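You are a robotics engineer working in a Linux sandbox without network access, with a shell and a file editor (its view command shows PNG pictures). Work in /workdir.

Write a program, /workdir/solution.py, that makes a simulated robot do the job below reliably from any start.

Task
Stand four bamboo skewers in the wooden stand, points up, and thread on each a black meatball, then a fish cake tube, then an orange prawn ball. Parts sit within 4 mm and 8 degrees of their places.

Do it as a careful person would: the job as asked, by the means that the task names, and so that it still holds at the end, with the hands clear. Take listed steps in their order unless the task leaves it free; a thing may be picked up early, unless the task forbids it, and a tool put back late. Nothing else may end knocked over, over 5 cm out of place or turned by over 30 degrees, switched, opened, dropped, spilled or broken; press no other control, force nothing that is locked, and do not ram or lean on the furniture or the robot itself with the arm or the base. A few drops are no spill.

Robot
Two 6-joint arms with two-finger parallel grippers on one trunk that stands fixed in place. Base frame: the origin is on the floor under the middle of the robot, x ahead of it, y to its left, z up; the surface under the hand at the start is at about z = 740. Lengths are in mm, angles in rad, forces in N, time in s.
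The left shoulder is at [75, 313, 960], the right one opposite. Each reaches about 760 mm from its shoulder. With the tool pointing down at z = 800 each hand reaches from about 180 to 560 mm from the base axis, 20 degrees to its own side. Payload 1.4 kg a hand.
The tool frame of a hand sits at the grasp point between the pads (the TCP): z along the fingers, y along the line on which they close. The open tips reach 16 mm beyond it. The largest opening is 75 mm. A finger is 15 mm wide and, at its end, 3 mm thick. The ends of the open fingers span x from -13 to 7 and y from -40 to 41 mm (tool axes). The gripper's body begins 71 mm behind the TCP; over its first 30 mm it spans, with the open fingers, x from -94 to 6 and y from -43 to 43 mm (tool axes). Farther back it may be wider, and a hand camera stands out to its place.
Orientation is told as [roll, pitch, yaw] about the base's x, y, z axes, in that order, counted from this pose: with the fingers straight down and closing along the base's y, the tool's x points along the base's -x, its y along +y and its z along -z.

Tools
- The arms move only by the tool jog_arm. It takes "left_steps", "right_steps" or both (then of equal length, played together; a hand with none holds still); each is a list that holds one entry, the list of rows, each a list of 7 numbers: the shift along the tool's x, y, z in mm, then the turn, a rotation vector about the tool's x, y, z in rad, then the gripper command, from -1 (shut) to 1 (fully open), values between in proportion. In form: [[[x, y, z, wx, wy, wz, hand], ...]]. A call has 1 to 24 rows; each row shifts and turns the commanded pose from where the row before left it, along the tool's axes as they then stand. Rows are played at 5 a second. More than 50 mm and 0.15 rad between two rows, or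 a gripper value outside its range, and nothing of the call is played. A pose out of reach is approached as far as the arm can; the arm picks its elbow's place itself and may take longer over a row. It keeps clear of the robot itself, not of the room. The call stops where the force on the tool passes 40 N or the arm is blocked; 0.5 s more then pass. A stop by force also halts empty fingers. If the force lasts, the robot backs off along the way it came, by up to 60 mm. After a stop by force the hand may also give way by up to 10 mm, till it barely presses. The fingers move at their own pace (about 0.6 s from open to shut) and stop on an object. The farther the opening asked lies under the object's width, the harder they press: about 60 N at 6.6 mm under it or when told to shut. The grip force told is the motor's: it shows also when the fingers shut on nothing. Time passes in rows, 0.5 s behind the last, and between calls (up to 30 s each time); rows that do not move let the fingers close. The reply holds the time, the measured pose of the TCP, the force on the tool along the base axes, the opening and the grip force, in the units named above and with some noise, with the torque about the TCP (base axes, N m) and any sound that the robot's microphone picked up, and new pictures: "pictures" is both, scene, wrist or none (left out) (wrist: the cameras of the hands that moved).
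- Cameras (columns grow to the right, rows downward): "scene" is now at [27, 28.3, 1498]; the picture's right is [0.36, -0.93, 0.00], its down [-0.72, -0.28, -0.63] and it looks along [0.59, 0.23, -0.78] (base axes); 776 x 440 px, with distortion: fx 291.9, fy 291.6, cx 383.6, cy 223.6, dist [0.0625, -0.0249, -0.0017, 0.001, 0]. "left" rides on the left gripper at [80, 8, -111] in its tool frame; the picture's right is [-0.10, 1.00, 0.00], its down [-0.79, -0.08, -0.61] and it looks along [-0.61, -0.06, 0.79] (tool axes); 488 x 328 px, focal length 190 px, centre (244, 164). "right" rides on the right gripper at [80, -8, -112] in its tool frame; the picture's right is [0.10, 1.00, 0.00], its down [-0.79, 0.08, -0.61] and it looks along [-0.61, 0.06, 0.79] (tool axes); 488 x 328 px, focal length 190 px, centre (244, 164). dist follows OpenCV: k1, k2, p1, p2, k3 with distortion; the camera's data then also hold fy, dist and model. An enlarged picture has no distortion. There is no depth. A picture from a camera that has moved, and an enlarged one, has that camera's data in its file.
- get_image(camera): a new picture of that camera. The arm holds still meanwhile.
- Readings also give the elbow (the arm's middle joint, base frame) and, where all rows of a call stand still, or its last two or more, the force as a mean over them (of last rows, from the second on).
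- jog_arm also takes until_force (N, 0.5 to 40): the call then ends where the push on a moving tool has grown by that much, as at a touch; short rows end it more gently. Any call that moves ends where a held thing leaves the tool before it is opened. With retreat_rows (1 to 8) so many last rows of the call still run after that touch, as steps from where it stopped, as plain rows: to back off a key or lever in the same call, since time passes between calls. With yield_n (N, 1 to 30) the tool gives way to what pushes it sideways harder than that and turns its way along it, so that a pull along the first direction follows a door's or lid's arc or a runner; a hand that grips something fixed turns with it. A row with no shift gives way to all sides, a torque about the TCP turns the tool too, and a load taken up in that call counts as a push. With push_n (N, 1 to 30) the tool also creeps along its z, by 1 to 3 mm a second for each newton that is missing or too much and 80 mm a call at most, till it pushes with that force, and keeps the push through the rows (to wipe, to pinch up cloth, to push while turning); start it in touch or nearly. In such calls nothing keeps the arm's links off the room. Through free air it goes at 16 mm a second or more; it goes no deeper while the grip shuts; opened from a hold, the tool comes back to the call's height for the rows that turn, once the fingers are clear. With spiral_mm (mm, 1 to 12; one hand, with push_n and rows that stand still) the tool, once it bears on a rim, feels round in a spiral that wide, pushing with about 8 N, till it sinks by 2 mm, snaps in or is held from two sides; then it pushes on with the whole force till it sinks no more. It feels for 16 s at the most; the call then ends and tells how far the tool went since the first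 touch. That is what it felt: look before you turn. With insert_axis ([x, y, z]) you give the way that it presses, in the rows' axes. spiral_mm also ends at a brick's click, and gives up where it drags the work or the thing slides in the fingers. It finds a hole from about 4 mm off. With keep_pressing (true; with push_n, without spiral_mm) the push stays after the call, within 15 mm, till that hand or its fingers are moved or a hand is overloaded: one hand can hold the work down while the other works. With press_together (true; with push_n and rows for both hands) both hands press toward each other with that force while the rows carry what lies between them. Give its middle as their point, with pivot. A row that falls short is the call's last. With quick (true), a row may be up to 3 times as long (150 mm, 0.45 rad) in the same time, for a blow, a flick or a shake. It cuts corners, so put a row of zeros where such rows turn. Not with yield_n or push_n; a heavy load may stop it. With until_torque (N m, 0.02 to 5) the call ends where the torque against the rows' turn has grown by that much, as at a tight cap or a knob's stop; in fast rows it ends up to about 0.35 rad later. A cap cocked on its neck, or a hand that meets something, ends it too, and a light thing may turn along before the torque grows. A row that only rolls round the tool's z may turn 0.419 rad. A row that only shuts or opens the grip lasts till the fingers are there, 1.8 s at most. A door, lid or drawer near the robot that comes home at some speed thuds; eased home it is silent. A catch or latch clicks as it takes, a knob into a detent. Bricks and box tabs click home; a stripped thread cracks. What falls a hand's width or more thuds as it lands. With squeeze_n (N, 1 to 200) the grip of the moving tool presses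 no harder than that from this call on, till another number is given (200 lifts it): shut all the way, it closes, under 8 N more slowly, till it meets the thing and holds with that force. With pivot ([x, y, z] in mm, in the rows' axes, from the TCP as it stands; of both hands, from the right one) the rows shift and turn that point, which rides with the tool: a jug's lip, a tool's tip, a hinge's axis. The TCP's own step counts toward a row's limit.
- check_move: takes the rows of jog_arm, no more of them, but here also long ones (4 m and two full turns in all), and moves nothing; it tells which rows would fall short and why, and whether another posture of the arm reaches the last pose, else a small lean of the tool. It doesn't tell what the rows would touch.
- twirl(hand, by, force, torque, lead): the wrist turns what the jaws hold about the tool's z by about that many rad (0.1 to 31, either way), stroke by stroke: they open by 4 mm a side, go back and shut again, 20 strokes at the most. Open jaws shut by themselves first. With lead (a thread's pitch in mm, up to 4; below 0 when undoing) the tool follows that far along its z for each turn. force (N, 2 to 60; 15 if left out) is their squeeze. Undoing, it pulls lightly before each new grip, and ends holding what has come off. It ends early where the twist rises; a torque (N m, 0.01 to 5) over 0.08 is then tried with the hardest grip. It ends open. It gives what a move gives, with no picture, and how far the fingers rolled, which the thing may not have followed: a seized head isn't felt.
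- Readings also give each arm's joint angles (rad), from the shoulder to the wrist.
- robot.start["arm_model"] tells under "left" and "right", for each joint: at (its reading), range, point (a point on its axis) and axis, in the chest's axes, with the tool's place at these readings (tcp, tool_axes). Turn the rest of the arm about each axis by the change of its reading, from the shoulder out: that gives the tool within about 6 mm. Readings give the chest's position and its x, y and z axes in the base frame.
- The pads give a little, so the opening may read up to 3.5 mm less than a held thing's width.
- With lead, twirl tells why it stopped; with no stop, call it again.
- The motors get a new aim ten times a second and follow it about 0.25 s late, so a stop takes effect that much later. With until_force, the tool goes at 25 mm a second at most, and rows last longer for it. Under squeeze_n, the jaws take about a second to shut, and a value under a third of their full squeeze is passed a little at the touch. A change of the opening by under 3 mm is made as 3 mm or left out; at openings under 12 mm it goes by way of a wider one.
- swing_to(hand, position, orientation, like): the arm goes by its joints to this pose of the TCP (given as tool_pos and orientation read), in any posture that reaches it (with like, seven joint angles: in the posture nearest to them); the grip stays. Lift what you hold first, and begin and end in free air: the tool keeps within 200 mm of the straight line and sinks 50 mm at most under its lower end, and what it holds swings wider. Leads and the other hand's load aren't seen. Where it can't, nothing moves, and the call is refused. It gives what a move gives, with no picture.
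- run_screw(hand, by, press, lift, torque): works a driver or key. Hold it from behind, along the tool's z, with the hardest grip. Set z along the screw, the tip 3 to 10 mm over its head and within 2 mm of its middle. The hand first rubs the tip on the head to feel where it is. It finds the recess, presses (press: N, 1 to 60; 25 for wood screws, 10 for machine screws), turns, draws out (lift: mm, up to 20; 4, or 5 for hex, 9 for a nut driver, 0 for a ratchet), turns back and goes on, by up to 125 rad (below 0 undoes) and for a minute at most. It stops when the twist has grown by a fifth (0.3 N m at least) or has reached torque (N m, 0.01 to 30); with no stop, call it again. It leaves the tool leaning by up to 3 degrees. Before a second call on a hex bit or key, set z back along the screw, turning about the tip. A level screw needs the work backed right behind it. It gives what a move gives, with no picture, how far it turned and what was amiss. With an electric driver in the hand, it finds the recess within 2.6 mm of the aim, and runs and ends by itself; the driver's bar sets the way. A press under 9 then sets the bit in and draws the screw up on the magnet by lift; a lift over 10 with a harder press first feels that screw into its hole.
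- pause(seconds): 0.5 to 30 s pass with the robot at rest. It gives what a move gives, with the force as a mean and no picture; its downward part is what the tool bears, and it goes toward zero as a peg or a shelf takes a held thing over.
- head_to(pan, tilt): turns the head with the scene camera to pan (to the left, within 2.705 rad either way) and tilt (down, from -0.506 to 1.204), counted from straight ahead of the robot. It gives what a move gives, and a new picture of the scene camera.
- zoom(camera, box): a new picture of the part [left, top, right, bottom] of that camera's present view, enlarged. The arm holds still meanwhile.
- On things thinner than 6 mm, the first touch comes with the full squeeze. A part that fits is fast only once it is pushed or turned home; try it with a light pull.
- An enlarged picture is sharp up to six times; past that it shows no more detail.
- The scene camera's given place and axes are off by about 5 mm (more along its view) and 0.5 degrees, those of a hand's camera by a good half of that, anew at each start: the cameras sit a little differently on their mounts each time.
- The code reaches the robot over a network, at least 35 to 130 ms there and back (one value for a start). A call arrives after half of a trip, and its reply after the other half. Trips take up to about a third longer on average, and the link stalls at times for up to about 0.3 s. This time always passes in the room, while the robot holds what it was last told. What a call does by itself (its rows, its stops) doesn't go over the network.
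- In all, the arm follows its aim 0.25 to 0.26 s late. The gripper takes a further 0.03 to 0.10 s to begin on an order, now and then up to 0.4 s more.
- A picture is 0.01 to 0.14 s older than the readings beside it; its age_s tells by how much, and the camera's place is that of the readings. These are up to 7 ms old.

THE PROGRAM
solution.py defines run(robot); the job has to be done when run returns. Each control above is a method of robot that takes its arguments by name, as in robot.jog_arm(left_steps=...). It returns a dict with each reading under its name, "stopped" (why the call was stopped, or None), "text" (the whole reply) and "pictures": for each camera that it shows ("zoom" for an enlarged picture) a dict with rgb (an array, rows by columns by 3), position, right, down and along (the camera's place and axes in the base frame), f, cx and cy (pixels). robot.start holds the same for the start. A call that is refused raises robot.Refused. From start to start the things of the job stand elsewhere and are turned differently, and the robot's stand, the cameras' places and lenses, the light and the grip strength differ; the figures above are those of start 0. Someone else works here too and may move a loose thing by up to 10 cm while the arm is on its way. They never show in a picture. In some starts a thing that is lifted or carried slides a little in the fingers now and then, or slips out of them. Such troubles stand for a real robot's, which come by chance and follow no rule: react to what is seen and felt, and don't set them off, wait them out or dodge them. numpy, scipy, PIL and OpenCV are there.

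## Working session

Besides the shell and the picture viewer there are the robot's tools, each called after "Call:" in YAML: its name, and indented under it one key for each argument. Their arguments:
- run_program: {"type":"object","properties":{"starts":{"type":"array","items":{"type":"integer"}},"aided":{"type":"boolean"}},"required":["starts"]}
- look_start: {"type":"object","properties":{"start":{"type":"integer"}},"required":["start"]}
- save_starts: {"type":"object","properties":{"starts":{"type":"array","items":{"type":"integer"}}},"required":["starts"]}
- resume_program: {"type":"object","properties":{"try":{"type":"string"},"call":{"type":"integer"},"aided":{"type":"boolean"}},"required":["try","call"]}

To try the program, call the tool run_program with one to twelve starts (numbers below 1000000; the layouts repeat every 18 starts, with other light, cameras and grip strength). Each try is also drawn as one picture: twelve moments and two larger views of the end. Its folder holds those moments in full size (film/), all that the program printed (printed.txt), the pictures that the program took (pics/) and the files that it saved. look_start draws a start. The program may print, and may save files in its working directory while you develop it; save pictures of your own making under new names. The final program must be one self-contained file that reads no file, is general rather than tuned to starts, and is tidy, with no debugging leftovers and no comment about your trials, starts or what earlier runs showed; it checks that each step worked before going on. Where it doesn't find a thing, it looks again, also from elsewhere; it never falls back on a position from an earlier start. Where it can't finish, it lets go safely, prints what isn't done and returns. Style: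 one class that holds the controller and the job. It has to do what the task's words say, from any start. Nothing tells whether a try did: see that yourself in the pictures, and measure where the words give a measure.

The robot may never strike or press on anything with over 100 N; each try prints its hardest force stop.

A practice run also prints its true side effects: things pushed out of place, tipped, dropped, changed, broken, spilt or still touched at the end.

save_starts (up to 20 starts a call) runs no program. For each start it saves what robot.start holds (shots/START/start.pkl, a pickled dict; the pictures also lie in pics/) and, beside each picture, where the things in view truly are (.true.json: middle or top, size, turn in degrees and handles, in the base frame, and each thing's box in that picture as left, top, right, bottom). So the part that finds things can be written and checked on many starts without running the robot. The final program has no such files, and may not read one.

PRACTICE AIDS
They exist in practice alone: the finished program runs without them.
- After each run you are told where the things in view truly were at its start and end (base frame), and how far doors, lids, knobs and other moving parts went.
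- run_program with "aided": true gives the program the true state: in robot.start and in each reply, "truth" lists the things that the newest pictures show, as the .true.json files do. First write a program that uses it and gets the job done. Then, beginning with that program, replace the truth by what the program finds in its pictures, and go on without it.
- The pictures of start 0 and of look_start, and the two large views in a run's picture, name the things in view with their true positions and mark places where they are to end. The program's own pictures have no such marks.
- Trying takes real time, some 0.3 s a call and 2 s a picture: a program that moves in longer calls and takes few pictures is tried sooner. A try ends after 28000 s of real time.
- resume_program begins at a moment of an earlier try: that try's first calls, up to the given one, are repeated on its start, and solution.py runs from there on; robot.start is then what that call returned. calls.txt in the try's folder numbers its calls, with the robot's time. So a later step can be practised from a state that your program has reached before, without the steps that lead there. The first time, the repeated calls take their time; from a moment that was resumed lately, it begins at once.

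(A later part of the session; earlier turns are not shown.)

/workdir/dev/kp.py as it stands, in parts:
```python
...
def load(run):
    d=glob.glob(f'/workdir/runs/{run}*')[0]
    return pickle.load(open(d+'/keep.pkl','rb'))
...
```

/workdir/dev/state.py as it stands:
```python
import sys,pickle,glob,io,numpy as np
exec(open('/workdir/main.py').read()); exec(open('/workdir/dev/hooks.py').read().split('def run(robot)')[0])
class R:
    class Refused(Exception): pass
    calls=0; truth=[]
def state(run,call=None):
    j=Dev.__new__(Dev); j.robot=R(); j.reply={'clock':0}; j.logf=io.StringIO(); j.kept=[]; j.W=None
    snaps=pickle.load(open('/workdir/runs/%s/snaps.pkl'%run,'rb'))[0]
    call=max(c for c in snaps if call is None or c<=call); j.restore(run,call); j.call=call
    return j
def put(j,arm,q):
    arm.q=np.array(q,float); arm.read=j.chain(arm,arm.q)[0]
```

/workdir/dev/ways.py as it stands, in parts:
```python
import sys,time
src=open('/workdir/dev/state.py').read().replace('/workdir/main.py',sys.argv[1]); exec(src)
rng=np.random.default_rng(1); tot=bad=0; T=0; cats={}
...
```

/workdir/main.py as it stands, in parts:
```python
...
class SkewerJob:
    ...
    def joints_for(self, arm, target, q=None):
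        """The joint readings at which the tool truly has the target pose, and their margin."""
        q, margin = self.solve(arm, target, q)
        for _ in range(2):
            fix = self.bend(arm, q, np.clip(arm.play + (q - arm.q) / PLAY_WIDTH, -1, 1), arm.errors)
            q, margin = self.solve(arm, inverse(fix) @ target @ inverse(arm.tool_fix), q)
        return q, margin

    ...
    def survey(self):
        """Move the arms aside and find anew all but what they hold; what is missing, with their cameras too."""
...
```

```bash
cd /workdir && md5sum solution.py && python3 - <<'E'
import json,glob,os,numpy as np
fs=sorted(glob.glob('runs/053_start121/pics/*.json'),key=lambda f:int(os.path.basename(f).split('_')[0]))
print(len(fs)); print(open(fs[10]).read()[:600])
out=[]
for f in fs:
    d=json.load(open(f))
    if 'position' in d and d['position'][2]>1400:
        out.append((os.path.basename(f)[:-5],round(d['f'])))
print(out)
E
```

```text
1987c44ae6510f7c4d715fd520df3605  solution.py
870
{"position": [28.7, 0.0, 1493.4], "right": [0.0002, -1.0, 0.0], "down": [-0.8139, -0.0002, -0.581], "along": [0.581, 0.0001, -0.8139], "f": 1737.5, "cx": 504.5, "cy": -130.4, "age_s": 0.095}
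[('000_scene', 290), ('004_scene', 290), ('005_zoom', 599), ('006_zoom', 1754), ('007_zoom', 1740), ('008_zoom', 578), ('009_zoom', 1754), ('010_zoom', 1742), ('011_zoom', 1738), ('012_zoom', 1757), ('013_zoom', 1759), ('014_zoom', 1740), ('015_zoom', 1767), ('389_zoom', 578), ('390_zoom', 1754), ('391_zoom', 1744), ('392_zoom', 578), ('393_zoom', 1754), ('394_zoom', 1738), ('396_zoom', 1757), ('397_zoom', 1759), ('398_zoom', 1761), ('399_zoom', 1744), ('603_zoom', 578), ('604_zoom', 1754), ('605_zoom', 1757), ('606_zoom', 578), ('607_zoom', 1754), ('608_zoom', 1757), ('609_zoom', 1751), ('610_zoom', 1745), ('611_zoom', 1738), ('612_zoom', 1740), ('613_zoom', 1777), ('614_zoom', 1734), ('705_zoom', 578), ('706_zoom', 1754), ('707_zoom', 1757), ('708_zoom', 578), ('709_zoom', 1754), ('710_zoom', 1742), ('711_zoom', 1757), ('712_zoom', 1751), ('713_zoom', 1736), ('714_zoom', 1740), ('715_zoom', 1777), ('716_zoom', 1751), ('717_zoom', 1759), ('718_zoom', 1779), ('760_zoom', 578), ('761_zoom', 1754), ('762_zoom', 1757), ('763_zoom', 578), ('764_zoom', 1754), ('765_zoom', 1757), ('766_zoom', 1751), ('767_zoom', 1736), ('768_zoom', 1740), ('769_zoom', 1777), ('770_zoom', 1742), ('771_zoom', 1755), ('848_zoom', 578), ('849_zoom', 1754), ('850_zoom', 1757), ('851_zoom', 578), ('852_zoom', 1754), ('853_zoom', 1751), ('854_zoom', 1736), ('855_zoom', 1740), ('856_zoom', 1777), ('857_zoom', 1751), ('858_zoom', 1779), ('896_zoom', 578), ('897_zoom', 1754), ('898_zoom', 1757), ('899_zoom', 578), ('900_zoom', 1754), ('901_zoom', 1751), ('902_zoom', 1757), ('903_zoom', 1740), ('904_zoom', 1751), ('905_zoom', 1777), ('906_zoom', 1751), ('907_zoom', 1779), ('948_zoom', 578), ('949_zoom', 1754), ('950_zoom', 1757), ('951_zoom', 578), ('952_zoom', 1754), ('953_zoom', 1742), ('954_zoom', 1751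), ('955_zoom', 1736), ('956_zoom', 1740), ('957_zoom', 1751), ('958_zoom', 1777), ('959_zoom', 1734), ('960_zoom', 1779), ('985_zoom', 578), ('986_zoom', 1754), ('987_zoom', 1757), ('988_zoom', 578), ('989_zoom', 1754), ('990_zoom', 1742), ('991_zoom', 1738), ('992_zoom', 1736), ('993_zoom', 1740), ('994_zoom', 1777), ('995_zoom', 1751), ('996_zoom', 1759), ('997_zoom', 1779), ('1046_zoom', 578), ('1047_zoom', 1754), ('1048_zoom', 1757), ('1049_zoom', 578), ('1050_zoom', 1754), ('1051_zoom', 1738), ('1052_zoom', 1736), ('1053_zoom', 1740), ('1054_zoom', 1777), ('1055_zoom', 1738), ('1056_zoom', 1779), ('1058_zoom', 1771), ('1136_zoom', 578), ('1137_zoom', 1754), ('1138_zoom', 1757), ('1139_zoom', 578), ('1140_zoom', 1754), ('1141_zoom', 1751), ('1142_zoom', 1736), ('1143_zoom', 1740), ('1144_zoom', 1777), ('1145_zoom', 1742), ('1146_zoom', 1779), ('1192_zoom', 578), ('1193_zoom', 1754), ('1194_zoom', 1757), ('1195_zoom', 578), ('1196_zoom', 1754), ('1197_zoom', 1751), ('1198_zoom', 1736), ('1199_zoom', 1740), ('1200_zoom', 1777), ('1201_zoom', 1751), ('1202_zoom', 1755), ('1253_zoom', 578), ('1254_zoom', 1754), ('1255_zoom', 1757), ('1256_zoom', 578), ('1257_zoom', 1754), ('1258_zoom', 1742), ('1259_zoom', 1751), ('1260_zoom', 1752), ('1261_zoom', 1740), ('1262_zoom', 1777), ('1263_zoom', 1751), ('1264_zoom', 1759), ('1266_zoom', 1779), ('1303_zoom', 578), ('1304_zoom', 1754), ('1305_zoom', 1757), ('1306_zoom', 578), ('1307_zoom', 1754), ('1308_zoom', 1742), ('1309_zoom', 1736), ('1310_zoom', 1751), ('1311_zoom', 1752), ('1312_zoom', 1740), ('1313_zoom', 1751), ('1314_zoom', 1777), ('1315_zoom', 1755), ('1366_zoom', 578), ('1367_zoom', 1754), ('1368_zoom', 1757), ('1369_zoom', 578), ('1370_zoom', 1754), ('1371_zoom', 1742), ('1372_zoom', 1759), ('1373_zoom', 1751), ('1374_zoom',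 1752), ('1375_zoom', 1740), ('1376_zoom', 1751), ('1377_zoom', 1777), ('1378_zoom', 1755), ('1429_zoom', 578), ('1430_zoom', 1754), ('1431_zoom', 1757), ('1432_zoom', 578), ('1433_zoom', 1754), ('1434_zoom', 1742), ('1435_zoom', 1759), ('1436_zoom', 1751), ('1437_zoom', 1752), ('1438_zoom', 1740), ('1439_zoom', 1777), ('1440_zoom', 1752), ('1441_zoom', 1779)]
```

```bash
cd /workdir && python3 - <<'E'
import cv2,numpy as np
P='runs/053_start121/pics/%03d_zoom.png'
ims=[cv2.imread(P%n) for n in (389,393,603,607,705,709)]
print([i.shape for i in ims])
cv2.imwrite('/tmp/m.png',np.vstack([np.hstack(ims[k:k+2]) for k in (0,2,4)]))
E
```

```text
[(443, 776, 3), (443, 776, 3), (443, 776, 3), (443, 776, 3), (443, 776, 3), (443, 776, 3)]
```

View /tmp/m.png

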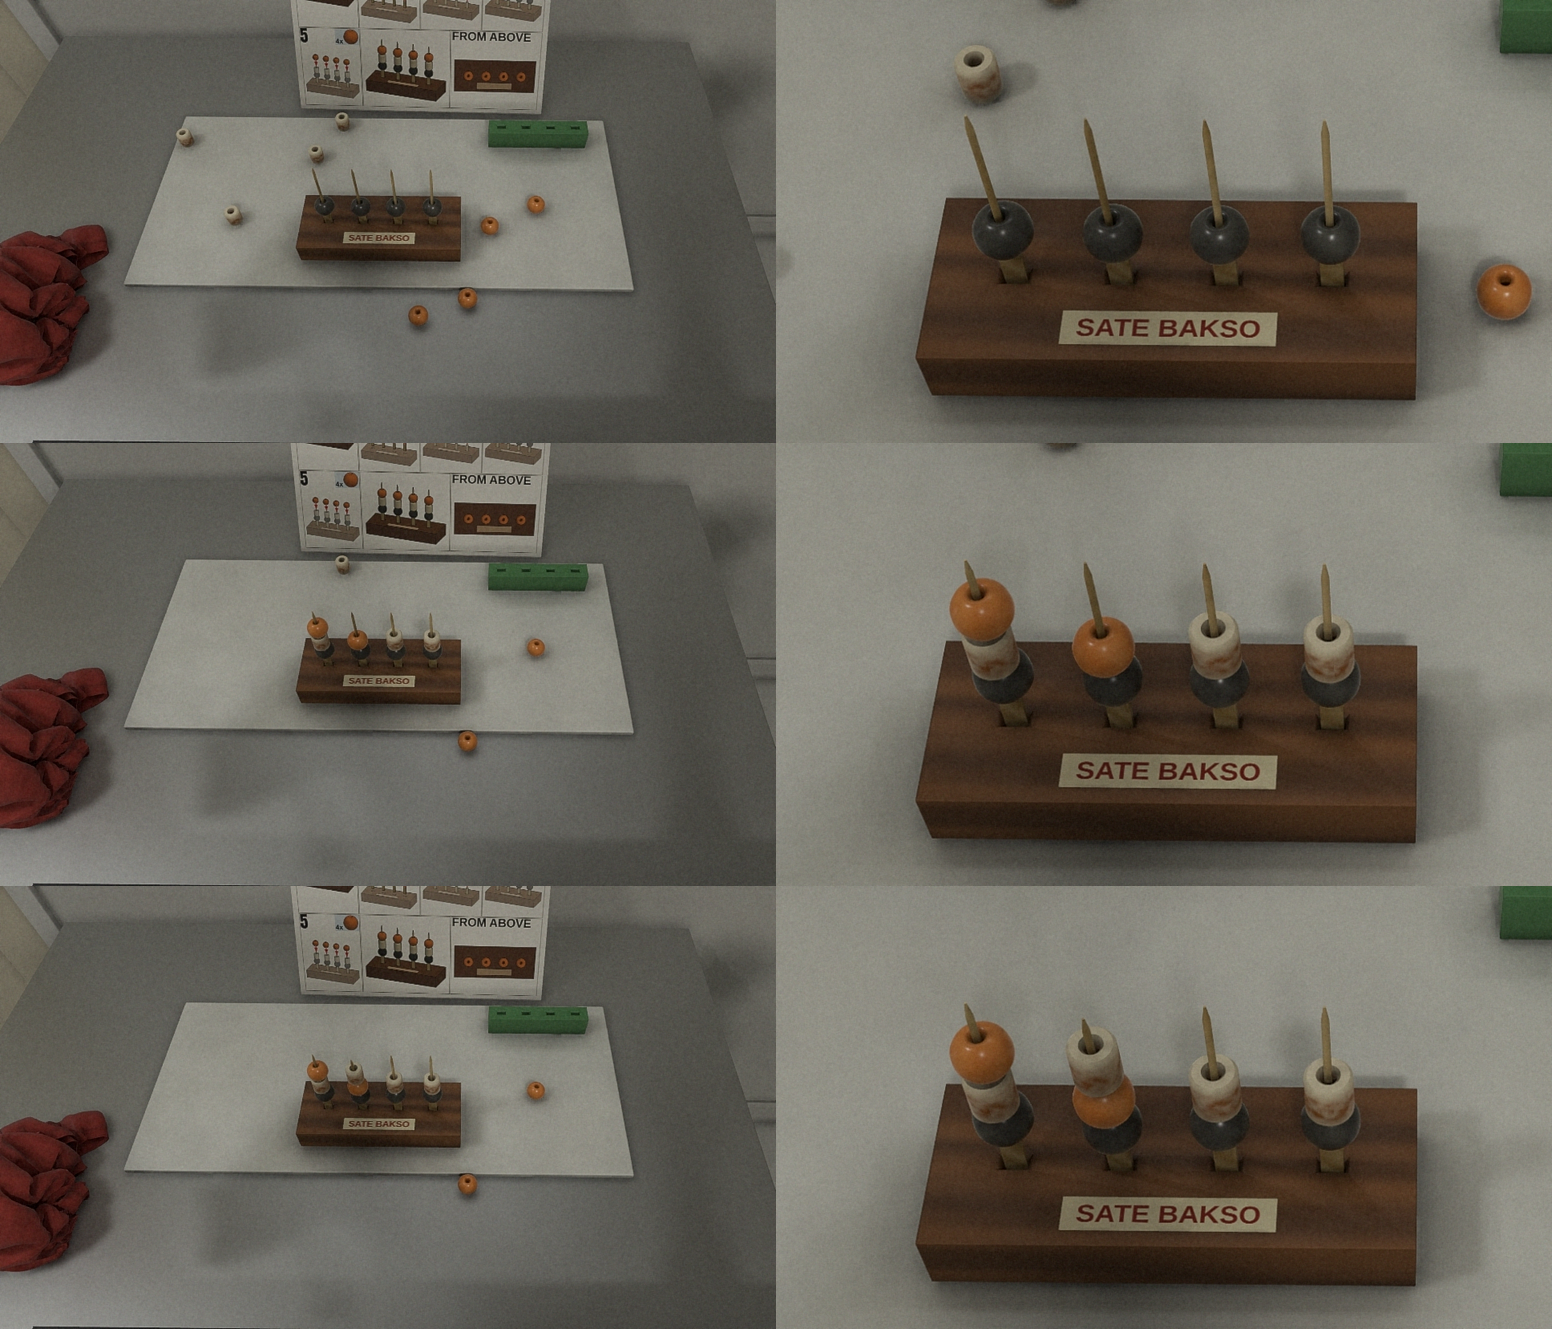

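```bash
cd /workdir && cat dev/fake.py; cat dev/relook.py | head -40; cat dev/kp.py; grep -n STEP runs/054_start121/log.txt | head -30
```

```text
exec(open('/workdir/dev/kp.py').read())
class Fake:
    """serves zooms from stored scene pictures"""
    def __init__(s,start,pics): s.start=pickle.load(open(f'/workdir/shots/{start}/start.pkl','rb')); s.pics=pics; s.n=0
    def head_to(s,**k): return {'pictures':{'scene':s.pics[0]}}
    def zoom(s,camera,box):
        s.n+=1
        w=s.pics[0];k=776/(box[2]-box[0]);H=int(round((box[3]-box[1])*k));f=w['f']*k;cx=(w['cx']-box[0])*k;cy=(w['cy']-box[1])*k
        out=np.zeros((H,776,3),np.uint8);X,Y=np.meshgrid((np.arange(776)+.5-cx)/f,(np.arange(H)+.5-cy)/f)
        for p in sorted(s.pics,key=lambda p:p['f']):
            u=(X*p['f']+p['cx']-.5).astype(np.float32);v=(Y*p['f']+p['cy']-.5).astype(np.float32);im=np.array(p['rgb'])
            ok=(u>=0)&(v>=0)&(u<im.shape[1]-1)&(v<im.shape[0]-1);out[ok]=cv2.remap(im,u,v,cv2.INTER_CUBIC)[ok]
        return {'pictures':{'zoom':{**w,'rgb':out,'f':f,'cx':cx,'cy':cy}}}
def parked(j):
    for a in j.arms:
        T=pose([250,470*a.side,1000],tool_axes(28*a.side*DEG,0));a.q=j.solve(a,T)[0];a.read=T
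import sys; sys.path.insert(0,'/workdir'); sys.path.insert(0,'/workdir/dev')
from lk import *
def replay(run,most=70,cls=None):
    d=glob.glob(f'/workdir/runs/{run}*')[0];K=load(run);pics=look_pics(d)
    for k in K: k['views']=[]
    looks=[i for i,k in enumerate(K) if k['tag']=='look'];state={};res=[]
    for idx,n in enumerate(looks[:most]):
        k=K[n];j,_,_=job_at(k)
        if cls: j.__class__=cls
        arm=j.left if k['hand']=='left' else j.right
        q,read,play=arm.q,arm.read,arm.play
        if arm.name in state:
            arm.errors,arm.covariance,arm.q,arm.read,c=state[arm.name]
            if k['call']-c>12: arm.read=shifted(arm.read,200*UP)
            j.follow(arm,read,q)
        else: arm.errors=ERROR_MEAN.copy()
        arm.q,arm.play=q,play
        f=pics[idx]
        v=j.as_hand_view(arm,j.view_of(dict(json.load(open(f[:-3]+'json')),rgb=np.array(Image.open(f).convert('RGB')))))
        a=j.tool(arm);ok=j.locate_hand(arm,v);e=difference(j.tool(arm),a)
        state[arm.name]=(arm.errors,arm.covariance,arm.q,arm.read,k['call'])
        if arm.calibrated or not ok: res.append((n,arm.name[0],ok,np.linalg.norm(e[:3])))
    return res
RUNS='030_start37 028_start30 029_start33 027_start23 029_start45 026_start16 028_start29 027_start20 029_start35 028_start32'.split()
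def report(cls=None,runs=RUNS,most=50):
    allr=[]
    for run in runs:
        r=replay(run,most,cls);allr+=r
        print(run,['%d%s:%.1f'%(n,h,e) for n,h,ok,e in r if e>2.8],'failed',['%d%s'%(n,h) for n,h,ok,e in r if not ok],flush=True)
    e=np.array([r[3] for r in allr if r[2]]);print('n',len(allr),'failed',len(allr)-len(e),'rms %.3f median %.3f'%(np.sqrt(np.mean(e**2)),np.median(e)))
if __name__=='__main__': report()
import sys; sys.path.insert(0,'/workdir'); sys.path.insert(0,'/workdir/dev')
from main import *
import pickle,time,glob
from vis import tile
np.set_printoptions(precision=2,suppress=True,linewidth=220)
KIND={k.name:k for k in FOOD+(SKEWER,)}
def load(run):
    d=glob.glob(f'/workdir/runs/{run}*')[0]
    return pickle.load(open(d+'/keep.pkl','rb'))
def V(v):
    v=Record(**v);v.rgb=cv2.imdecode(v.packed,cv2.IMREAD_UNCHANGED).astype(np.float32);return v
def job_at(k,start=16):
    class R: Refused=KeyboardInterrupt
    R.start=pickle.load(open(f'/workdir/shots/{start%18}/start.pkl','rb'))
    j=SkewerJob(R())
    things=[Record(kind=KIND[n],pose=p,skewer=None,slot=None,views=[]) for n,p in k['things']]
    j.skewers=[t for t in things if t.kind is SKEWER];j.parts=[t for t in things if t.kind is not SKEWER]
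    thing=None
    if 'index' in k:
        thing=next((t for t,i in zip(things,k['index']) if i),None) or Record(kind=KIND[k['kind']],pose=k['before'],skewer=None,views=[])
    for a in j.arms:
        s=k['arms'][a.name];a.q=s['q'];a.read=s['read'];a.errors=s['errors'];a.play=s['play'];a.mount=s['mount'];a.tool_fix=s['fix'];a.width=s['width'];a.calibrated=s['calibrated'];a.hold=s['hold']
        if a.name in k.get('held',[]): a.load=thing
    j.stand,j.holder,j.board=k['stand'],k['holder'],k['board']
    return j,thing,[V(v) for v in k.get('views',[])]
def overlay(j,v,thing,place,im=None,col=(255,0,255)):
    im=np.ascontiguousarray(np.clip((v.rgb/255.)**0.7*255,0,255).astype(np.uint8)) if im is None else im
    for p in project(v,j.outline(v,thing,place)[0]): cv2.circle(im,tuple(np.int32((p-.5)*16)),14,col,-1,cv2.LINE_AA,4)
    return im
def show(K,ns,cols=3,marks=True):
    ims=[]
    for n in ns:
        k=K[n];j,thing,views=job_at(k)
        for v in views:
            im=np.ascontiguousarray(np.clip((v.rgb/255.)**0.7*255,0,255).astype(np.uint8))
            if thing is not None and marks: im=overlay(j,v,thing,k['place'],im)
            if v.pose[2,1]>0: im=np.ascontiguousarray(im[::-1,::-1])
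            im=cv2.resize(im,(488,328),interpolation=cv2.INTER_AREA)
            cv2.putText(im,'%d %.2f'%(n,k.get('share',0)),(5,18),0,0.6,(255,255,0),1)
            ims.append(im)
    ims+=[np.zeros_like(ims[0])]*(-len(ims)%cols)
    cv2.imwrite('/tmp/m.png',np.vstack([np.hstack(ims[i:i+cols]) for i in range(0,len(ims),cols)])[...,::-1])
if __name__=='__main__' and sys.argv[0].endswith('kp.py'):
    show(load(sys.argv[1]),[int(a) for a in sys.argv[2:] if a.isdigit()],marks='raw' not in sys.argv)
def snap(run,call,start=None):
    """the job as it was at a STEP"""
    import io
    d=glob.glob(f'/workdir/runs/{run}*')[0]
    snaps,packs=pickle.load(open(d+'/snaps.pkl','rb'))
    C=dict(SKEWER=SKEWER,MEATBALL=MEATBALL,TUBE=TUBE,PRAWN=PRAWN)
    class U(pickle.Unpickler):
        def find_class(self,m,n): return KeyboardInterrupt if n=='Refused' else super().find_class(m,n)
        def persistent_load(self,n): return C[n] if isinstance(n,str) else cv2.imdecode(packs[n],cv2.IMREAD_UNCHANGED).astype(np.float32)
    j=SkewerJob.__new__(SkewerJob);vars(j).update(U(io.BytesIO(snaps[call])).load());return j
28:   5.4 c14   STEP
74:  40.2 c45   STEP
95:  68.5 c64   STEP
118:  96.0 c84   STEP
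141: 118.4 c97   STEP
175: 139.8 c117  STEP
195: 155.1 c128  STEP
230: 176.3 c149  STEP
248: 189.2 c158  STEP
280: 206.4 c176  STEP
299: 220.3 c186  STEP
339: 243.4 c211  STEP
365: 262.9 c227  STEP
423: 288.0 c252  STEP
449: 309.2 c269  STEP
514: 334.9 c293  STEP
534: 350.0 c304  STEP
592: 377.3 c329  STEP
612: 392.1 c340  STEP
679: 418.9 c366  STEP
699: 435.8 c377  STEP
752: 463.9 c403  STEP
772: 477.9 c414  STEP
831: 503.8 c440  STEP
851: 519.9 c451  STEP
917: 546.1 c476  STEP
938: 561.9 c488  STEP
988: 587.6 c513  STEP
1007: 600.6 c523  STEP
1053: 622.8 c546  STEP
```

```bash
cd /workdir && cat src/20_arm.py
```

```text
class SkewerJob:
    """The controller and the job. A step that doesn't work raises RuntimeError."""

    # ------------------------------------------------------------------ arms and their errors

    def __init__(self, robot):
        self.robot = robot
        self.reply = robot.start
        self.troubles = (RuntimeError, ValueError, IndexError, cv2.error, robot.Refused)
        self.random = np.random.default_rng(0)
        self.arms = [self.describe_arm("left", 1), self.describe_arm("right", -1)]
        self.left, self.right = self.arms
        self.stand = self.holder = self.board = self.scene = self.scene_fix = None
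        self.parts, self.skewers, self.doubted, self.clutter = [], [], [], np.zeros((0, 4))
        self.busy, self.surveyed = self.right, False

    def describe_arm(self, name, side):
        start = self.robot.start
        model = start["arm_model"][name]
        chest = pose(start["chest position"], np.transpose(start["chest axes"]))
        arm = Record(name=name, side=side, at=np.array(model["at"])[JOINTS], range=np.array(model["range"])[JOINTS],
                     points=carry(chest, np.array(model["point"])[JOINTS]),
                     axes=unit(np.array(model["axis"])[JOINTS] @ chest[:3, :3].T),
                     home=chest @ pose(model["tcp"], turn(turn_vector(np.transpose(model["tool_axes"])))))
        arm.twists = np.zeros((6, 4, 4))
        arm.twists[:, :3, :3] = np.cross(np.eye(3), arm.axes[:, None])
        arm.twists[:, :3, 3] = np.cross(arm.points, arm.axes)
        arm.q, arm.play = arm.at.copy(), np.zeros(6)
        arm.errors, arm.covariance = ERROR_MEAN.copy(), np.diag(ERROR_SPREAD ** 2)
        arm.lag = np.outer([-1, 1], JOINT_LAG)
        arm.read = arm.command = self.read_pose(arm, start)
        arm.mount = inverse(arm.read) @ self.view_of(start["pictures"][name]).pose
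        arm.tool_fix, arm.grip, arm.width, arm.load = np.eye(4), 1.0, FULL_OPENING, None
        arm.calibrated, arm.watch, arm.way_out, arm.aim, arm.shunned = False, None, None, None, []
        arm.finger_views, arm.whole, arm.hold, arm.bound_for, arm.adrift = [], None, None, None, False
        arm.aside = pose([250, 470 * side, 1000], tool_axes(28 * DEG * side, 0))
        return arm

    @staticmethod
    def read_pose(arm, reply):
        axes = Rotation.from_euler("xyz", reply[arm.name + "_orientation"]).as_matrix() @ TOOL_DOWN
        return pose(reply[arm.name + "_tool_pos"], axes)

    @staticmethod
    def chain(arm, q):
        """The tool's pose and the joints' points and axes, for one or many sets of joint angles."""
        angle = (q - arm.at)[..., None, None]
        steps = np.eye(4) + np.sin(angle) * arm.twists + (1 - np.cos(angle)) * (arm.twists @ arm.twists)
        frames = [steps[..., 0, :, :]]
        for joint in range(1, 6):
            frames.append(frames[-1] @ steps[..., joint, :, :])
        frames = np.stack(frames, -3)
        points = (frames[..., :3, :3] @ arm.points[..., None])[..., 0] + frames[..., :3, 3]
        return frames[..., 5, :, :] @ arm.home, points, (frames[..., :3, :3] @ arm.axes[..., None])[..., 0]

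    @staticmethod
    def jacobian(point, points, axes):
        return np.swapaxes(np.concatenate([np.cross(axes, point[..., None, :] - points), axes], -1), -1, -2)

    def solve(self, arm, targets, q=None):
        """Joint angles for tool poses, and how far (rad) they stay from a limit or a straight elbow."""
        targets = np.asarray(targets)
        if q is None:
            q = np.tile([0.0, 0.7, 1.3, 0.3, np.pi / 2, 0.0], targets.shape[:-2] + (1,))
            q[..., 0] = bearing(carry(targets, WRIST) - arm.points[0]) * np.sign(arm.axes[0, 2])
        weights = np.array([1, 1, 1, 200, 200, 200.0])
        for _ in range(25):
            tool, points, axes = self.chain(arm, q)
            error = difference(targets, tool) * weights
            if np.abs(error).max() < 0.02:
                break
            slope = self.jacobian(tool[..., :3, 3], points, axes) * weights[:, None]
            across = np.swapaxes(slope, -1, -2)
            step = np.linalg.solve(across @ slope + 20 * np.eye(6), across @ error[..., None])[..., 0]
            q = q + step * np.minimum(1, 0.4 / np.maximum(np.abs(step).max(-1, keepdims=True), 1e-9))
            q[..., 2] = np.maximum(q[..., 2], STRAIGHT_ELBOW + 0.03)
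        margin = np.minimum(q - arm.range[:, 0], arm.range[:, 1] - q).min(-1)
        margin = np.minimum(margin, (q[..., 2] - STRAIGHT_ELBOW) / 2)
        return q, np.where(np.abs(error).max(-1) < 0.5, margin, -1.0)

    def bend(self, arm, q, play, errors):
        """What takes the read pose of the camera at these joint angles to its true pose."""
        offset, sag, slack, base, local, mount = errors.reshape(6, 6)
        tool, points, axes = self.chain(arm, q)
        hand = carry(tool, [-40, 0, -85])[..., None, :]
        masses = np.concatenate([(points[..., 1:3, :] + points[..., 2:4, :]) / 2, points[..., 4:, :], hand], -2)
        borne = np.triu(np.ones((6, 5)), -1) * LINK_WEIGHTS
        levers = borne @ masses - borne.sum(1)[:, None] * points
        torque = np.sum(axes * np.cross(levers, -UP), -1) / 1000
        bent = self.chain(arm, q + offset + sag * torque + slack * play)[0]
        shoulder = pose(arm.points[0])
        bent = nudged(nudged(shoulder, base) @ inverse(shoulder) @ bent, local)
        return bent @ arm.mount @ nudged(np.eye(4), mount) @ inverse(tool @ arm.mount)

    def tool(self, arm):
        """The true pose of the tool, as well as it is known."""
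        return self.bend(arm, arm.q, arm.play, arm.errors) @ arm.read @ arm.tool_fix

    def joints_for(self, arm, target, q=None):
        """The joint readings at which the tool truly has the target pose, and their margin."""
        q, margin = self.solve(arm, target, q)
        for _ in range(2):
            fix = self.bend(arm, q, np.clip(arm.play + (q - arm.q) / PLAY_WIDTH, -1, 1), arm.errors)
            q, margin = self.solve(arm, inverse(fix) @ target @ inverse(arm.tool_fix), q)
        return q, margin

    def take_readings(self, reply):
        self.reply = reply
        for arm in self.arms:
            arm.width = reply[arm.name + "_gripper_width"]
            self.follow(arm, self.read_pose(arm, reply), np.array(reply[arm.name + "_joint angles"])[JOINTS])
            self.carry_load(arm)

    def carry_load(self, arm):
        if arm.load is not None:
            arm.load.pose = self.tool(arm) @ arm.hold

    def follow(self, arm, read, seed):
        """Take a new read pose; the part of the error that is local fades with the way gone."""
        q = self.solve(arm, read, seed)[0]
        step = difference(read, arm.read)
        keep = np.exp(-(np.linalg.norm(step[:3]) + 200 * np.linalg.norm(step[3:])) / 120)
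        fade = np.ones(36)
        fade[LOCAL] = keep
        arm.errors = arm.errors * fade
        arm.covariance = arm.covariance * np.outer(fade, fade) + np.diag((1 - fade ** 2) * ERROR_SPREAD ** 2)
        arm.play = np.clip(arm.play + (q - arm.q) / PLAY_WIDTH, -1, 1)
        arm.q, arm.read = q, read

    # ------------------------------------------------------------------ motion

    def play_rows(self, arm, commands, rest=0, **options):
        """Send the arm through commanded poses. Returns whether it ran to the end."""
        poses, last = [], arm.command
        for command in commands:
            step = difference(command, last)
            count = int(max(np.linalg.norm(step[:3]) / 45, np.linalg.norm(step[3:]) / 0.14)) + 1
            poses += [nudged(last, step * k / count) for k in range(1, count + 1)]
            last = command
        poses += [last] * rest
        for first in range(0, len(poses), 24):
            rows = []
            for command in poses[first:first + 24]:
                step = inverse(arm.command) @ command
                rows.append(np.r_[np.round(step[:3, 3], 4), np.round(turn_vector(step[:3, :3]), 6), arm.grip].tolist())
                arm.command = command
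            self.take_readings(self.robot.jog_arm(**{arm.name + "_steps": [rows]}, **options))
            if self.reply["stopped"]:
                arm.command = arm.read
                return False
            if "out of reach" in self.reply["text"] or np.linalg.norm(arm.read[:3, 3] - arm.command[:3, 3]) > 45:
                self.stay(arm)
                return False
        return True

    def stay(self, arm):
        """Make the place where an arm is its commanded one. While the robot refuses that, the arm is adrift."""
        keys = ("_tool_pos", "_orientation", "_joint angles")
        position, orientation, like = (self.reply[arm.name + key] for key in keys)
        arm.command, arm.adrift = arm.read, True
        with suppress(self.robot.Refused):
            reply = self.robot.swing_to(hand=arm.name, position=position, orientation=orientation, like=like)
            self.take_readings(reply)
            arm.adrift = False

    def drive(self, arm, path):
        """Move through joint angles, commanding each joint ahead by what its friction costs."""
        if arm.adrift:
            self.stay(arm)
        lead = self.solve(arm, arm.command, arm.q)[0] - arm.q
        last, commands, sense = arm.q, [], np.zeros(6)
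        for q in path:
            moving = np.abs(q - last) > 0.0007
            sense = np.where(moving, np.sign(q - last), sense)
            wanted = np.where(sense > 0, arm.lag[1], np.where(sense < 0, arm.lag[0], lead))
            if not commands and np.abs(wanted - lead).max() > 0.008:
                commands.append(last + lead + 0.75 * (wanted - lead))
            last = np.where(moving, q, last)
            commands.append(last + wanted)
        commands = np.clip(commands, arm.range[:, 0] + 0.01, arm.range[:, 1] - 0.01)
        commands[:, 2] = np.maximum(commands[:, 2], STRAIGHT_ELBOW + 0.05)
        offset = arm.command @ inverse(self.chain(arm, arm.q + lead)[0])
        done = self.play_rows(arm, list(offset @ self.chain(arm, commands)[0]), 1)
        if done:
            for joint in np.flatnonzero(sense):
                side = int(sense[joint] > 0)
                surplus = commands[-1, joint] - arm.q[joint] - arm.lag[side, joint]
                arm.lag[side, joint] += 0.35 * np.clip(surplus, -0.012, 0.012)
        return done

    def move(self, arm, path):
        """Drive along a path, and go on where it is told that the load is gone while the fingers still feel it."""
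        for _ in range(3):
            if self.drive(arm, path):
                return
            if "left the tool" not in (self.reply["stopped"] or "") or not self.feels_load(arm):
                break
            path = path[np.linalg.norm(path - arm.q, axis=1).argmin():]
        raise RuntimeError(f"the {arm.name} arm didn't get through ({self.reply['stopped'] or 'it fell short'})")

    def glide(self, arm, target, step=12.0):
        """Move the tool straight to a true pose, step mm a row."""
        arm.aim, path = target, between(self.tool(arm), target, step)
        q, margin = self.joints_for(arm, path, np.tile(arm.q, (len(path), 1)))
        if margin.min() < 0.005:
            raise RuntimeError(f"the {arm.name} hand can't reach {np.round(target[:3, 3])}")
        self.move(arm, q)

    def joint_motions(self, arm, point):
        """How a point of the tool moves with each joint, in columns."""
        return self.jacobian(carry(arm.read, point), *self.chain(arm, arm.q)[1:])[:3]

    def settle(self, arm, point, goal, allowed, way=UP, tries=9):
        """Bring a point of the tool to the goal, within so many mm ahead, sideways and up along the way.

        As few and as light joints as possible make the steps, since the heavy ones stick and slip.
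        Returns whether it got there.
        """
        for attempt in range(tries + 1):
            tool = self.tool(arm)
            side = unit(tool[:3, 1] * [1, 1, 0])
            frame = inverse(np.transpose([np.cross(side, UP), side, way / way[2]]) * allowed)
            error = frame @ (goal - carry(tool, point))
            if np.abs(error).max() <= 1 or attempt == tries:
                return np.abs(error).max() <= 1
            slope = frame @ self.joint_motions(arm, point)
            for joints in ([3], [4], [3, 4], [1], [1, 3, 4], [2, 3, 4], [0, 1, 2, 3]):
                step = np.zeros(6)
                step[joints] = np.linalg.lstsq(slope[:, joints], error, rcond=None)[0]
                if np.abs(error - slope @ step).max() < 0.6 and np.abs(step).max() < 0.025:
                    break
            self.move(arm, [arm.q + step])

    def enter(self, arm, point, goal, depth, allowed):
        """Lower a point of the tool through the goal by the shoulder alone, whose arc is true to a hair.

        Returns whether the point could be lined up for it.
        """
        arc = self.joint_motions(arm, point)[:, 1]
        self.settle(arm, point, goal + 11 * arc / arc[2], (2 * allowed, 2 * allowed, 3), arc, tries=2)
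        if not self.settle(arm, point, goal + 6 * arc / arc[2], (allowed, allowed, 2), arc):
            return False
        for _ in range(3):
            way_left = carry(self.tool(arm), point)[2] - goal[2] + depth
            if way_left > 0.3 * depth:
                self.move(arm, arm.q - np.outer([0.5, 1], np.eye(6)[1] * min(way_left, depth + 7) / arc[2]))
        return True

    def set_opening(self, arm, opening, squeeze=FULL_SQUEEZE):
        arm.grip = float(np.clip(2 * opening / FULL_OPENING - 1, -1, 1))
        for _ in range(3):
            self.play_rows(arm, [], 1, squeeze_n=squeeze)
            if abs(arm.width - opening) < 1.5 or (arm.width > opening and self.feels_load(arm)):
                break

    def feels_load(self, arm):
        return self.reply[arm.name + "_finger_force"] > LEAST_HOLD and arm.width > 1.0

    def close_up(self, arm, kind, width):
        """Close the fingers to just over this width, touching nothing. Returns whether they stand free there."""
        for wider in (0.4, 0.5, 0.7, 0.9, 1.2):
            if arm.width < kind.opening - LEAST_STROKE:
                self.set_opening(arm, kind.opening)
            self.set_opening(arm, width + wider)
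            if arm.width >= width and self.reply[arm.name + "_finger_force"] < LEAST_TOUCH:
                return True
        return False

    def grip(self, arm, kind, by_ends):
        """Close the fingers on a thing of this kind. Returns whether they feel it.

        Soft food is taken with the gripper's least stroke from just clear of it. That stroke is made
        in full when less is asked, so the fingers end beyond their aim and press no further.
        """
        if kind is SKEWER:
            self.set_opening(arm, 0.0, SKEWER_SQUEEZE)
            return self.feels_load(arm)
        for narrower in (0.0, 0.0, 0.5, 1.0):
            if self.close_up(arm, kind, kind.clear + by_ends * 2 * (kind.half - kind.radius) - narrower):
                self.set_opening(arm, arm.width - 0.7 * LEAST_STROKE)
                if self.feels_load(arm):
                    return True
        return False
```

```bash
cd /workdir && cat > dev/replay_survey.py <<'E'
import sys,json
from PIL import Image
exec(open('/workdir/dev/state.py').read())
class Pics:
    class Refused(Exception): pass
    calls=0; truth=[]
    def __init__(s,run,first): s.run,s.n=run,first
    def zoom(s,**k):
        while True:
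            f='/workdir/runs/%s/pics/%03d_zoom'%(s.run,s.n); s.n+=1
            try: d=json.load(open(f+'.json')); break
            except FileNotFoundError: pass
        return {'pictures':{'zoom':dict(d,rgb=np.array(Image.open(f+'.png').convert('RGB')))}}
def parked(j):
    for a in j.arms: put(j,a,j.joints_for(a,a.aside)[0]); a.load=None
if __name__=='__main__':
  for seed in range(6):
    j=state('054_start121',380); parked(j); j.robot=Pics('053_start121',389); j.random=np.random.default_rng(seed); j.park=lambda:None
    try: j.survey()
    except Exception as e: print('ERR',repr(e))
    print(seed,[(p.kind.name[:4],None if p.skewer is None else p.skewer.slot) for p in j.parts])
    if seed==0: print(j.logf.getvalue())
E
python3 dev/replay_survey.py
```

```text
0 [('fish', 0), ('meat', 0), ('fish', 1), ('meat', 1), ('meat', 2), ('meat', 3), ('praw', None), ('praw', None), ('praw', None), ('fish', None), ('praw', None), ('fish', None)]
   0.0 c0    survey
   0.0 c0     find_fixtures
   0.0 c0     fit#0 fish cake tube share 0.41 moved [-1.81  1.79 -0.49] [0. 0. 0.] 
   0.0 c0     fit#1 meatball share 0.95 moved [ 1.42 -0.23  0.55] [0. 0. 0.] 
   0.0 c0     fit#2 skewer share 0.89 moved [ 0.08 -0.25 -0.02] [ 0.25  0.23 -0.03] 
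   0.0 c0     fit#3 fish cake tube share 0.45 moved [-2.05  2.55 -0.58] [0. 0. 0.] 
   0.0 c0     fit#4 meatball share 1.00 moved [ 0.57 -0.69  0.14] [0. 0. 0.] 
   0.0 c0     fit#5 skewer share 0.98 moved [ 0.06 -0.02 -0.04] [ 0.3  -0.19  0.02] 
   0.0 c0     fit#6 fish cake tube share 0.37 moved [-1.97  1.21 -0.82] [0. 0. 0.] 
   0.0 c0     fit#7 meatball share 0.93 moved [0.14 0.33 0.08] [0. 0. 0.] 
   0.0 c0     fit#8 skewer share 0.97 moved [ 0.02  0.15 -0.04] [ 0.23 -0.19  0.  ] 
   0.0 c0     fit#9 fish cake tube share 0.34 moved [-1.32 -1.42 -0.57] [0. 0. 0.] 
   0.0 c0     fit#10 meatball share 0.95 moved [ 0.82 -0.2   0.33] [0. 0. 0.] 
   0.0 c0     fit#11 skewer share 0.97 moved [-0.01  0.11 -0.02] [ 0.15  0.06 -0.01] 
   0.0 c0     found prawn ball[346.1  48.7 752.5] [0. 0. 1.] 
   0.0 c0     found prawn ball[ 521.6 -123.8  762.2] [0. 0. 1.] 
   0.0 c0     found prawn ball[483.4 -52.5 762.2] [0. 0. 1.] 
   0.0 c0     found fish cake tube[617.8 222.8 762.7] [0. 0. 1.] 
   0.0 c0     found prawn ball[371.7 -18.5 752.5] [0. 0. 1.] 
   0.0 c0     found fish cake tube[499.6 330.2 762.7] [0. 0. 1.] 

1 [('fish', 0), ('meat', 0), ('fish', 1), ('meat', 1), ('meat', 2), ('meat', 3), ('praw', None), ('praw', None), ('praw', None), ('fish', None), ('praw', None), ('fish', None)]
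2 [('fish', 0), ('meat', 0), ('fish', 1), ('meat', 1), ('meat', 2), ('meat', 3), ('praw', None), ('praw', None), ('praw', None), ('fish', None), ('praw', None), ('fish', None)]
3 [('fish', 0), ('meat', 0), ('fish', 1), ('meat', 1), ('meat', 2), ('meat', 3), ('praw', None), ('praw', None), ('praw', None), ('fish', None), ('praw', None), ('fish', None)]
4 [('meat', 0), ('fish', 1), ('meat', 1), ('meat', 2), ('meat', 3), ('praw', None), ('praw', None), ('praw', None), ('fish', None), ('praw', None), ('fish', None), ('fish', None)]
5 [('fish', 0), ('meat', 0), ('fish', 1), ('meat', 1), ('meat', 2), ('meat', 3), ('praw', None), ('praw', None), ('praw', None), ('fish', None), ('praw', None), ('fish', None)]
```

```bash
cd /workdir && ls -la runs/*/keep.pkl | awk '{print $5/1e6, $9}' | tail -100 | awk '{printf "%s:%.0f ", $2, $1}' | sed 's#runs/##g; s#/keep.pkl##g'; echo; cat src/10_geom.py | sed -n 150,271p
```

```text
018_start6:34 018_start9:42 026_start0:40 026_start16:48 026_start4:46 026_start6:37 027_start19:48 027_start20:50 027_start21:45 027_start23:54 027_start25:73 027_start26:22 028_start26:50 028_start28:48 028_start29:46 028_start30:49 028_start31:41 028_start32:53 029_start33:63 029_start35:48 029_start36:47 029_start40:52 029_start42:47 029_start45:50 030_start37:45 030_start38:41 030_start39:44 030_start41:47 030_start43:50 030_start44:43 031_start46:47 031_start47:47 031_start48:56 031_start49:49 031_start50:49 031_start51:47 032_start52:47 032_start53:53 032_start54:44 032_start55:47 032_start56:45 032_start57:45 033_start58:33 033_start59:25 033_start60:60 034_start61:39 035_start62:41 035_start63:50 035_start64:14 035_start65:7 035_start66:16 036_start62:17 037_start64:15 037_start67:44 037_start68:60 037_start69:33 038_start70:41 038_start71:50 038_start72:46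 038_start73:44 038_start74:41 038_start75:42 039_start76:39 039_start77:40 039_start78:40 039_start79:40 039_start80:45 039_start81:45 040_start82:40 040_start83:40 040_start84:40 040_start85:39 040_start86:42 040_start87:50 041_start88:42 041_start89:47 041_start90:46 041_start91:47 041_start92:45 041_start93:46 048_start100:1 048_start101:39 048_start102:47 048_start103:44 048_start104:40 048_start94:46 050_start100:2 051_start100:42 051_start105:47 051_start106:48 051_start107:43 051_start108:42 051_start109:40 052_start110:46 052_start111:41 052_start112:45 052_start113:38 052_start114:44 052_start115:41 054_start121:41 
    return (red - green) / (red + green), (green - blue) / (green + blue)


def peak(strength, offsets, width):
    """Place and height of the strongest peak in each row; a peak at a row's end has height 0."""
    best = strength.argmax(1)
    height = strength.max(1)
    weight = np.maximum(strength - 0.6 * height[:, None], 0) * (np.abs(offsets - offsets[best, None]) < width)
    place = (weight * offsets).sum(1) / (weight.sum(1) + 1e-9)
    return place, height * (best > 0) * (best < len(offsets) - 1)


def find_steps(image, pixels, normals, reach, half=0.5):
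    """The strongest rise of the image (or change of a colour image) along each normal."""
    offsets = np.arange(-reach, reach + half / 4, half / 2)
    across = np.arange(-reach - half, reach + half * 1.25, half / 2)[:len(offsets) + 4]
    profile = sample(image, pixels[:, None] + normals[:, None] * across[:, None])
    rise = profile[:, 4:] - profile[:, :-4]
    place, height = peak(np.linalg.norm(rise, axis=-1) if rise.ndim == 3 else rise, offsets, 3.2 * half)
    return pixels + normals * place[:, None], height


def picture_normals(view, points, directions, outward):
    """Pixels of points on edges, and the edges' normals in the picture on the outward side."""
    pixels = project(view, points)
    along = unit(project(view, points + 0.2 * directions) - pixels)
    normals = along[:, ::-1] * [-1, 1]
    side = np.sum((project(view, points + 0.2 * outward) - pixels) * normals, -1)
    return pixels, normals * np.where(side < 0, -1, 1)[:, None]


def box_outline(box, eye, step):
    """Points, directions and outward vectors along the edges that bound a box seen from eye."""
    points, directions, outward = [], [], []
    for axis in range(3):
        a, b = [k for k in range(3) if k != axis]
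        if box[1, axis] <= box[0, axis]:
            continue
        for i in (0, 1):
            for j in (0, 1):
                if ((eye[a] - box[i, a]) * (2 * i - 1) > 0) == ((eye[b] - box[j, b]) * (2 * j - 1) > 0):
                    continue
                ends, out = box.copy(), np.zeros(3)
                ends[:, a], ends[:, b] = box[i, a], box[j, b]
                out[a], out[b] = 2 * i - 1, 2 * j - 1
                line = spaced(ends[0], ends[1], step)
                points.append(line)
                directions.append(np.tile(np.eye(3)[axis], (len(line), 1)))
                outward.append(np.tile(out, (len(line), 1)))
    return np.vstack(points), np.vstack(directions), np.vstack(outward)


def rim_outline(box, sides, step):
    """The same along chosen sides (near, right, far, left) of a box's top."""
    loop = [[box[i, 0], box[j, 1], box[1, 2]] for i, j in ((0, 1), (0, 0), (1, 0), (1, 1), (0, 1))]
    lines = [(spaced(np.array(loop[k]), loop[k + 1], step), unit(np.subtract(loop[k + 1], loop[k]))) for k in sides]
    directions = np.vstack([np.tile(direction, (len(line), 1)) for line, direction in lines])
    return np.vstack([line for line, _ in lines]), directions, np.cross(directions, UP)


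def hidden_by_box(box, place, eye, points):
    """Which points lie behind the box at that place, seen from eye."""
    origin = carry(inverse(place), eye)
    ray = carry(inverse(place), points) - origin
    ray = np.where(np.abs(ray) < 1e-9, 1e-9, ray)
    crossings = np.array([(corner - origin) / ray for corner in box])
    enter, leave = crossings.min(0).max(-1), crossings.max(0).min(-1)
    return (enter < leave) & (enter < 1) & (leave > 0)


def hidden_by_spheres(balls, eye, points):
    """Which points have one of the spheres between them and the eye."""
    sight = unit(points - eye)
    depth = sight @ (balls[:, :3] - eye).T
    aside = np.sum((balls[:, :3] - eye) ** 2, 1) - depth ** 2
    nearer = depth < np.linalg.norm(points - eye, axis=1, keepdims=True) + balls[:, 3] / 2
    return np.any((aside < balls[:, 3] ** 2) & (depth > 0) & nearer, 1)


def revolved(body):
    angles = np.arange(40) * np.pi / 20
    return np.array([[radius * np.cos(a), radius * np.sin(a), z] for radius, z in body for a in angles])


def silhouette(vertices, eye, step):
    """Points along the outline of a convex body seen from eye, and outward vectors across the sight."""
    frame = turn_onto(UP, unit(vertices.mean(0) - eye))
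    local = (vertices - eye) @ frame
    loop = vertices[cv2.convexHull((100 * local[:, :2] / local[:, 2:]).astype(np.float32), returnPoints=False)[:, 0]]
    sides = np.roll(loop, -1, 0) - loop
    outward = unit(np.cross(sides, loop - eye))
    outward *= np.sign(np.sum(outward * (loop - vertices.mean(0)), 1, keepdims=True))
    ends = np.cumsum(np.linalg.norm(np.cross(sides, unit(loop - eye)), axis=1))
    share = np.interp(np.arange(step / 2, ends[-1], step), np.r_[0, ends], np.arange(len(loop) + 1))
    index = share.astype(int)
    return loop[index] + sides[index] * (share - index)[:, None], outward[index]


def likeness(rgb, kind):
    """From 0 to 1, how well colours suit a kind of thing."""
    outside = sum(np.abs(hue - np.clip(hue, *span)) for hue, span in zip(hues(rgb), kind.hues))
    return np.clip(1 - outside / 0.04, 0, 1)


def robust_fit(residuals, spread, scale):
    """Gauss-Newton with outliers weighted down; returns the parameters and their covariance.

    residuals(x) gives errors in standard deviations; spread is a square root of the prior
    covariance of x, whose prior mean is 0.
    """
    size = spread.shape[1]
    z = np.zeros(size)
    for _ in range(6):
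        errors = residuals(spread @ z)
        slope = np.stack([residuals(spread @ (z + 0.01 * e)) - errors for e in np.eye(size)], 1) / 0.01
        weight = 1 / (1 + (errors / scale) ** 2)
        normal = slope.T @ (slope * weight[:, None]) + np.eye(size)
        step = np.linalg.solve(normal, slope.T @ (weight * errors) + z)
        z -= step
        if np.abs(slope @ step).max(initial=0) < 0.02 * np.min(scale):
            break
    return spread @ z, spread @ np.linalg.inv(normal) @ spread.T
```

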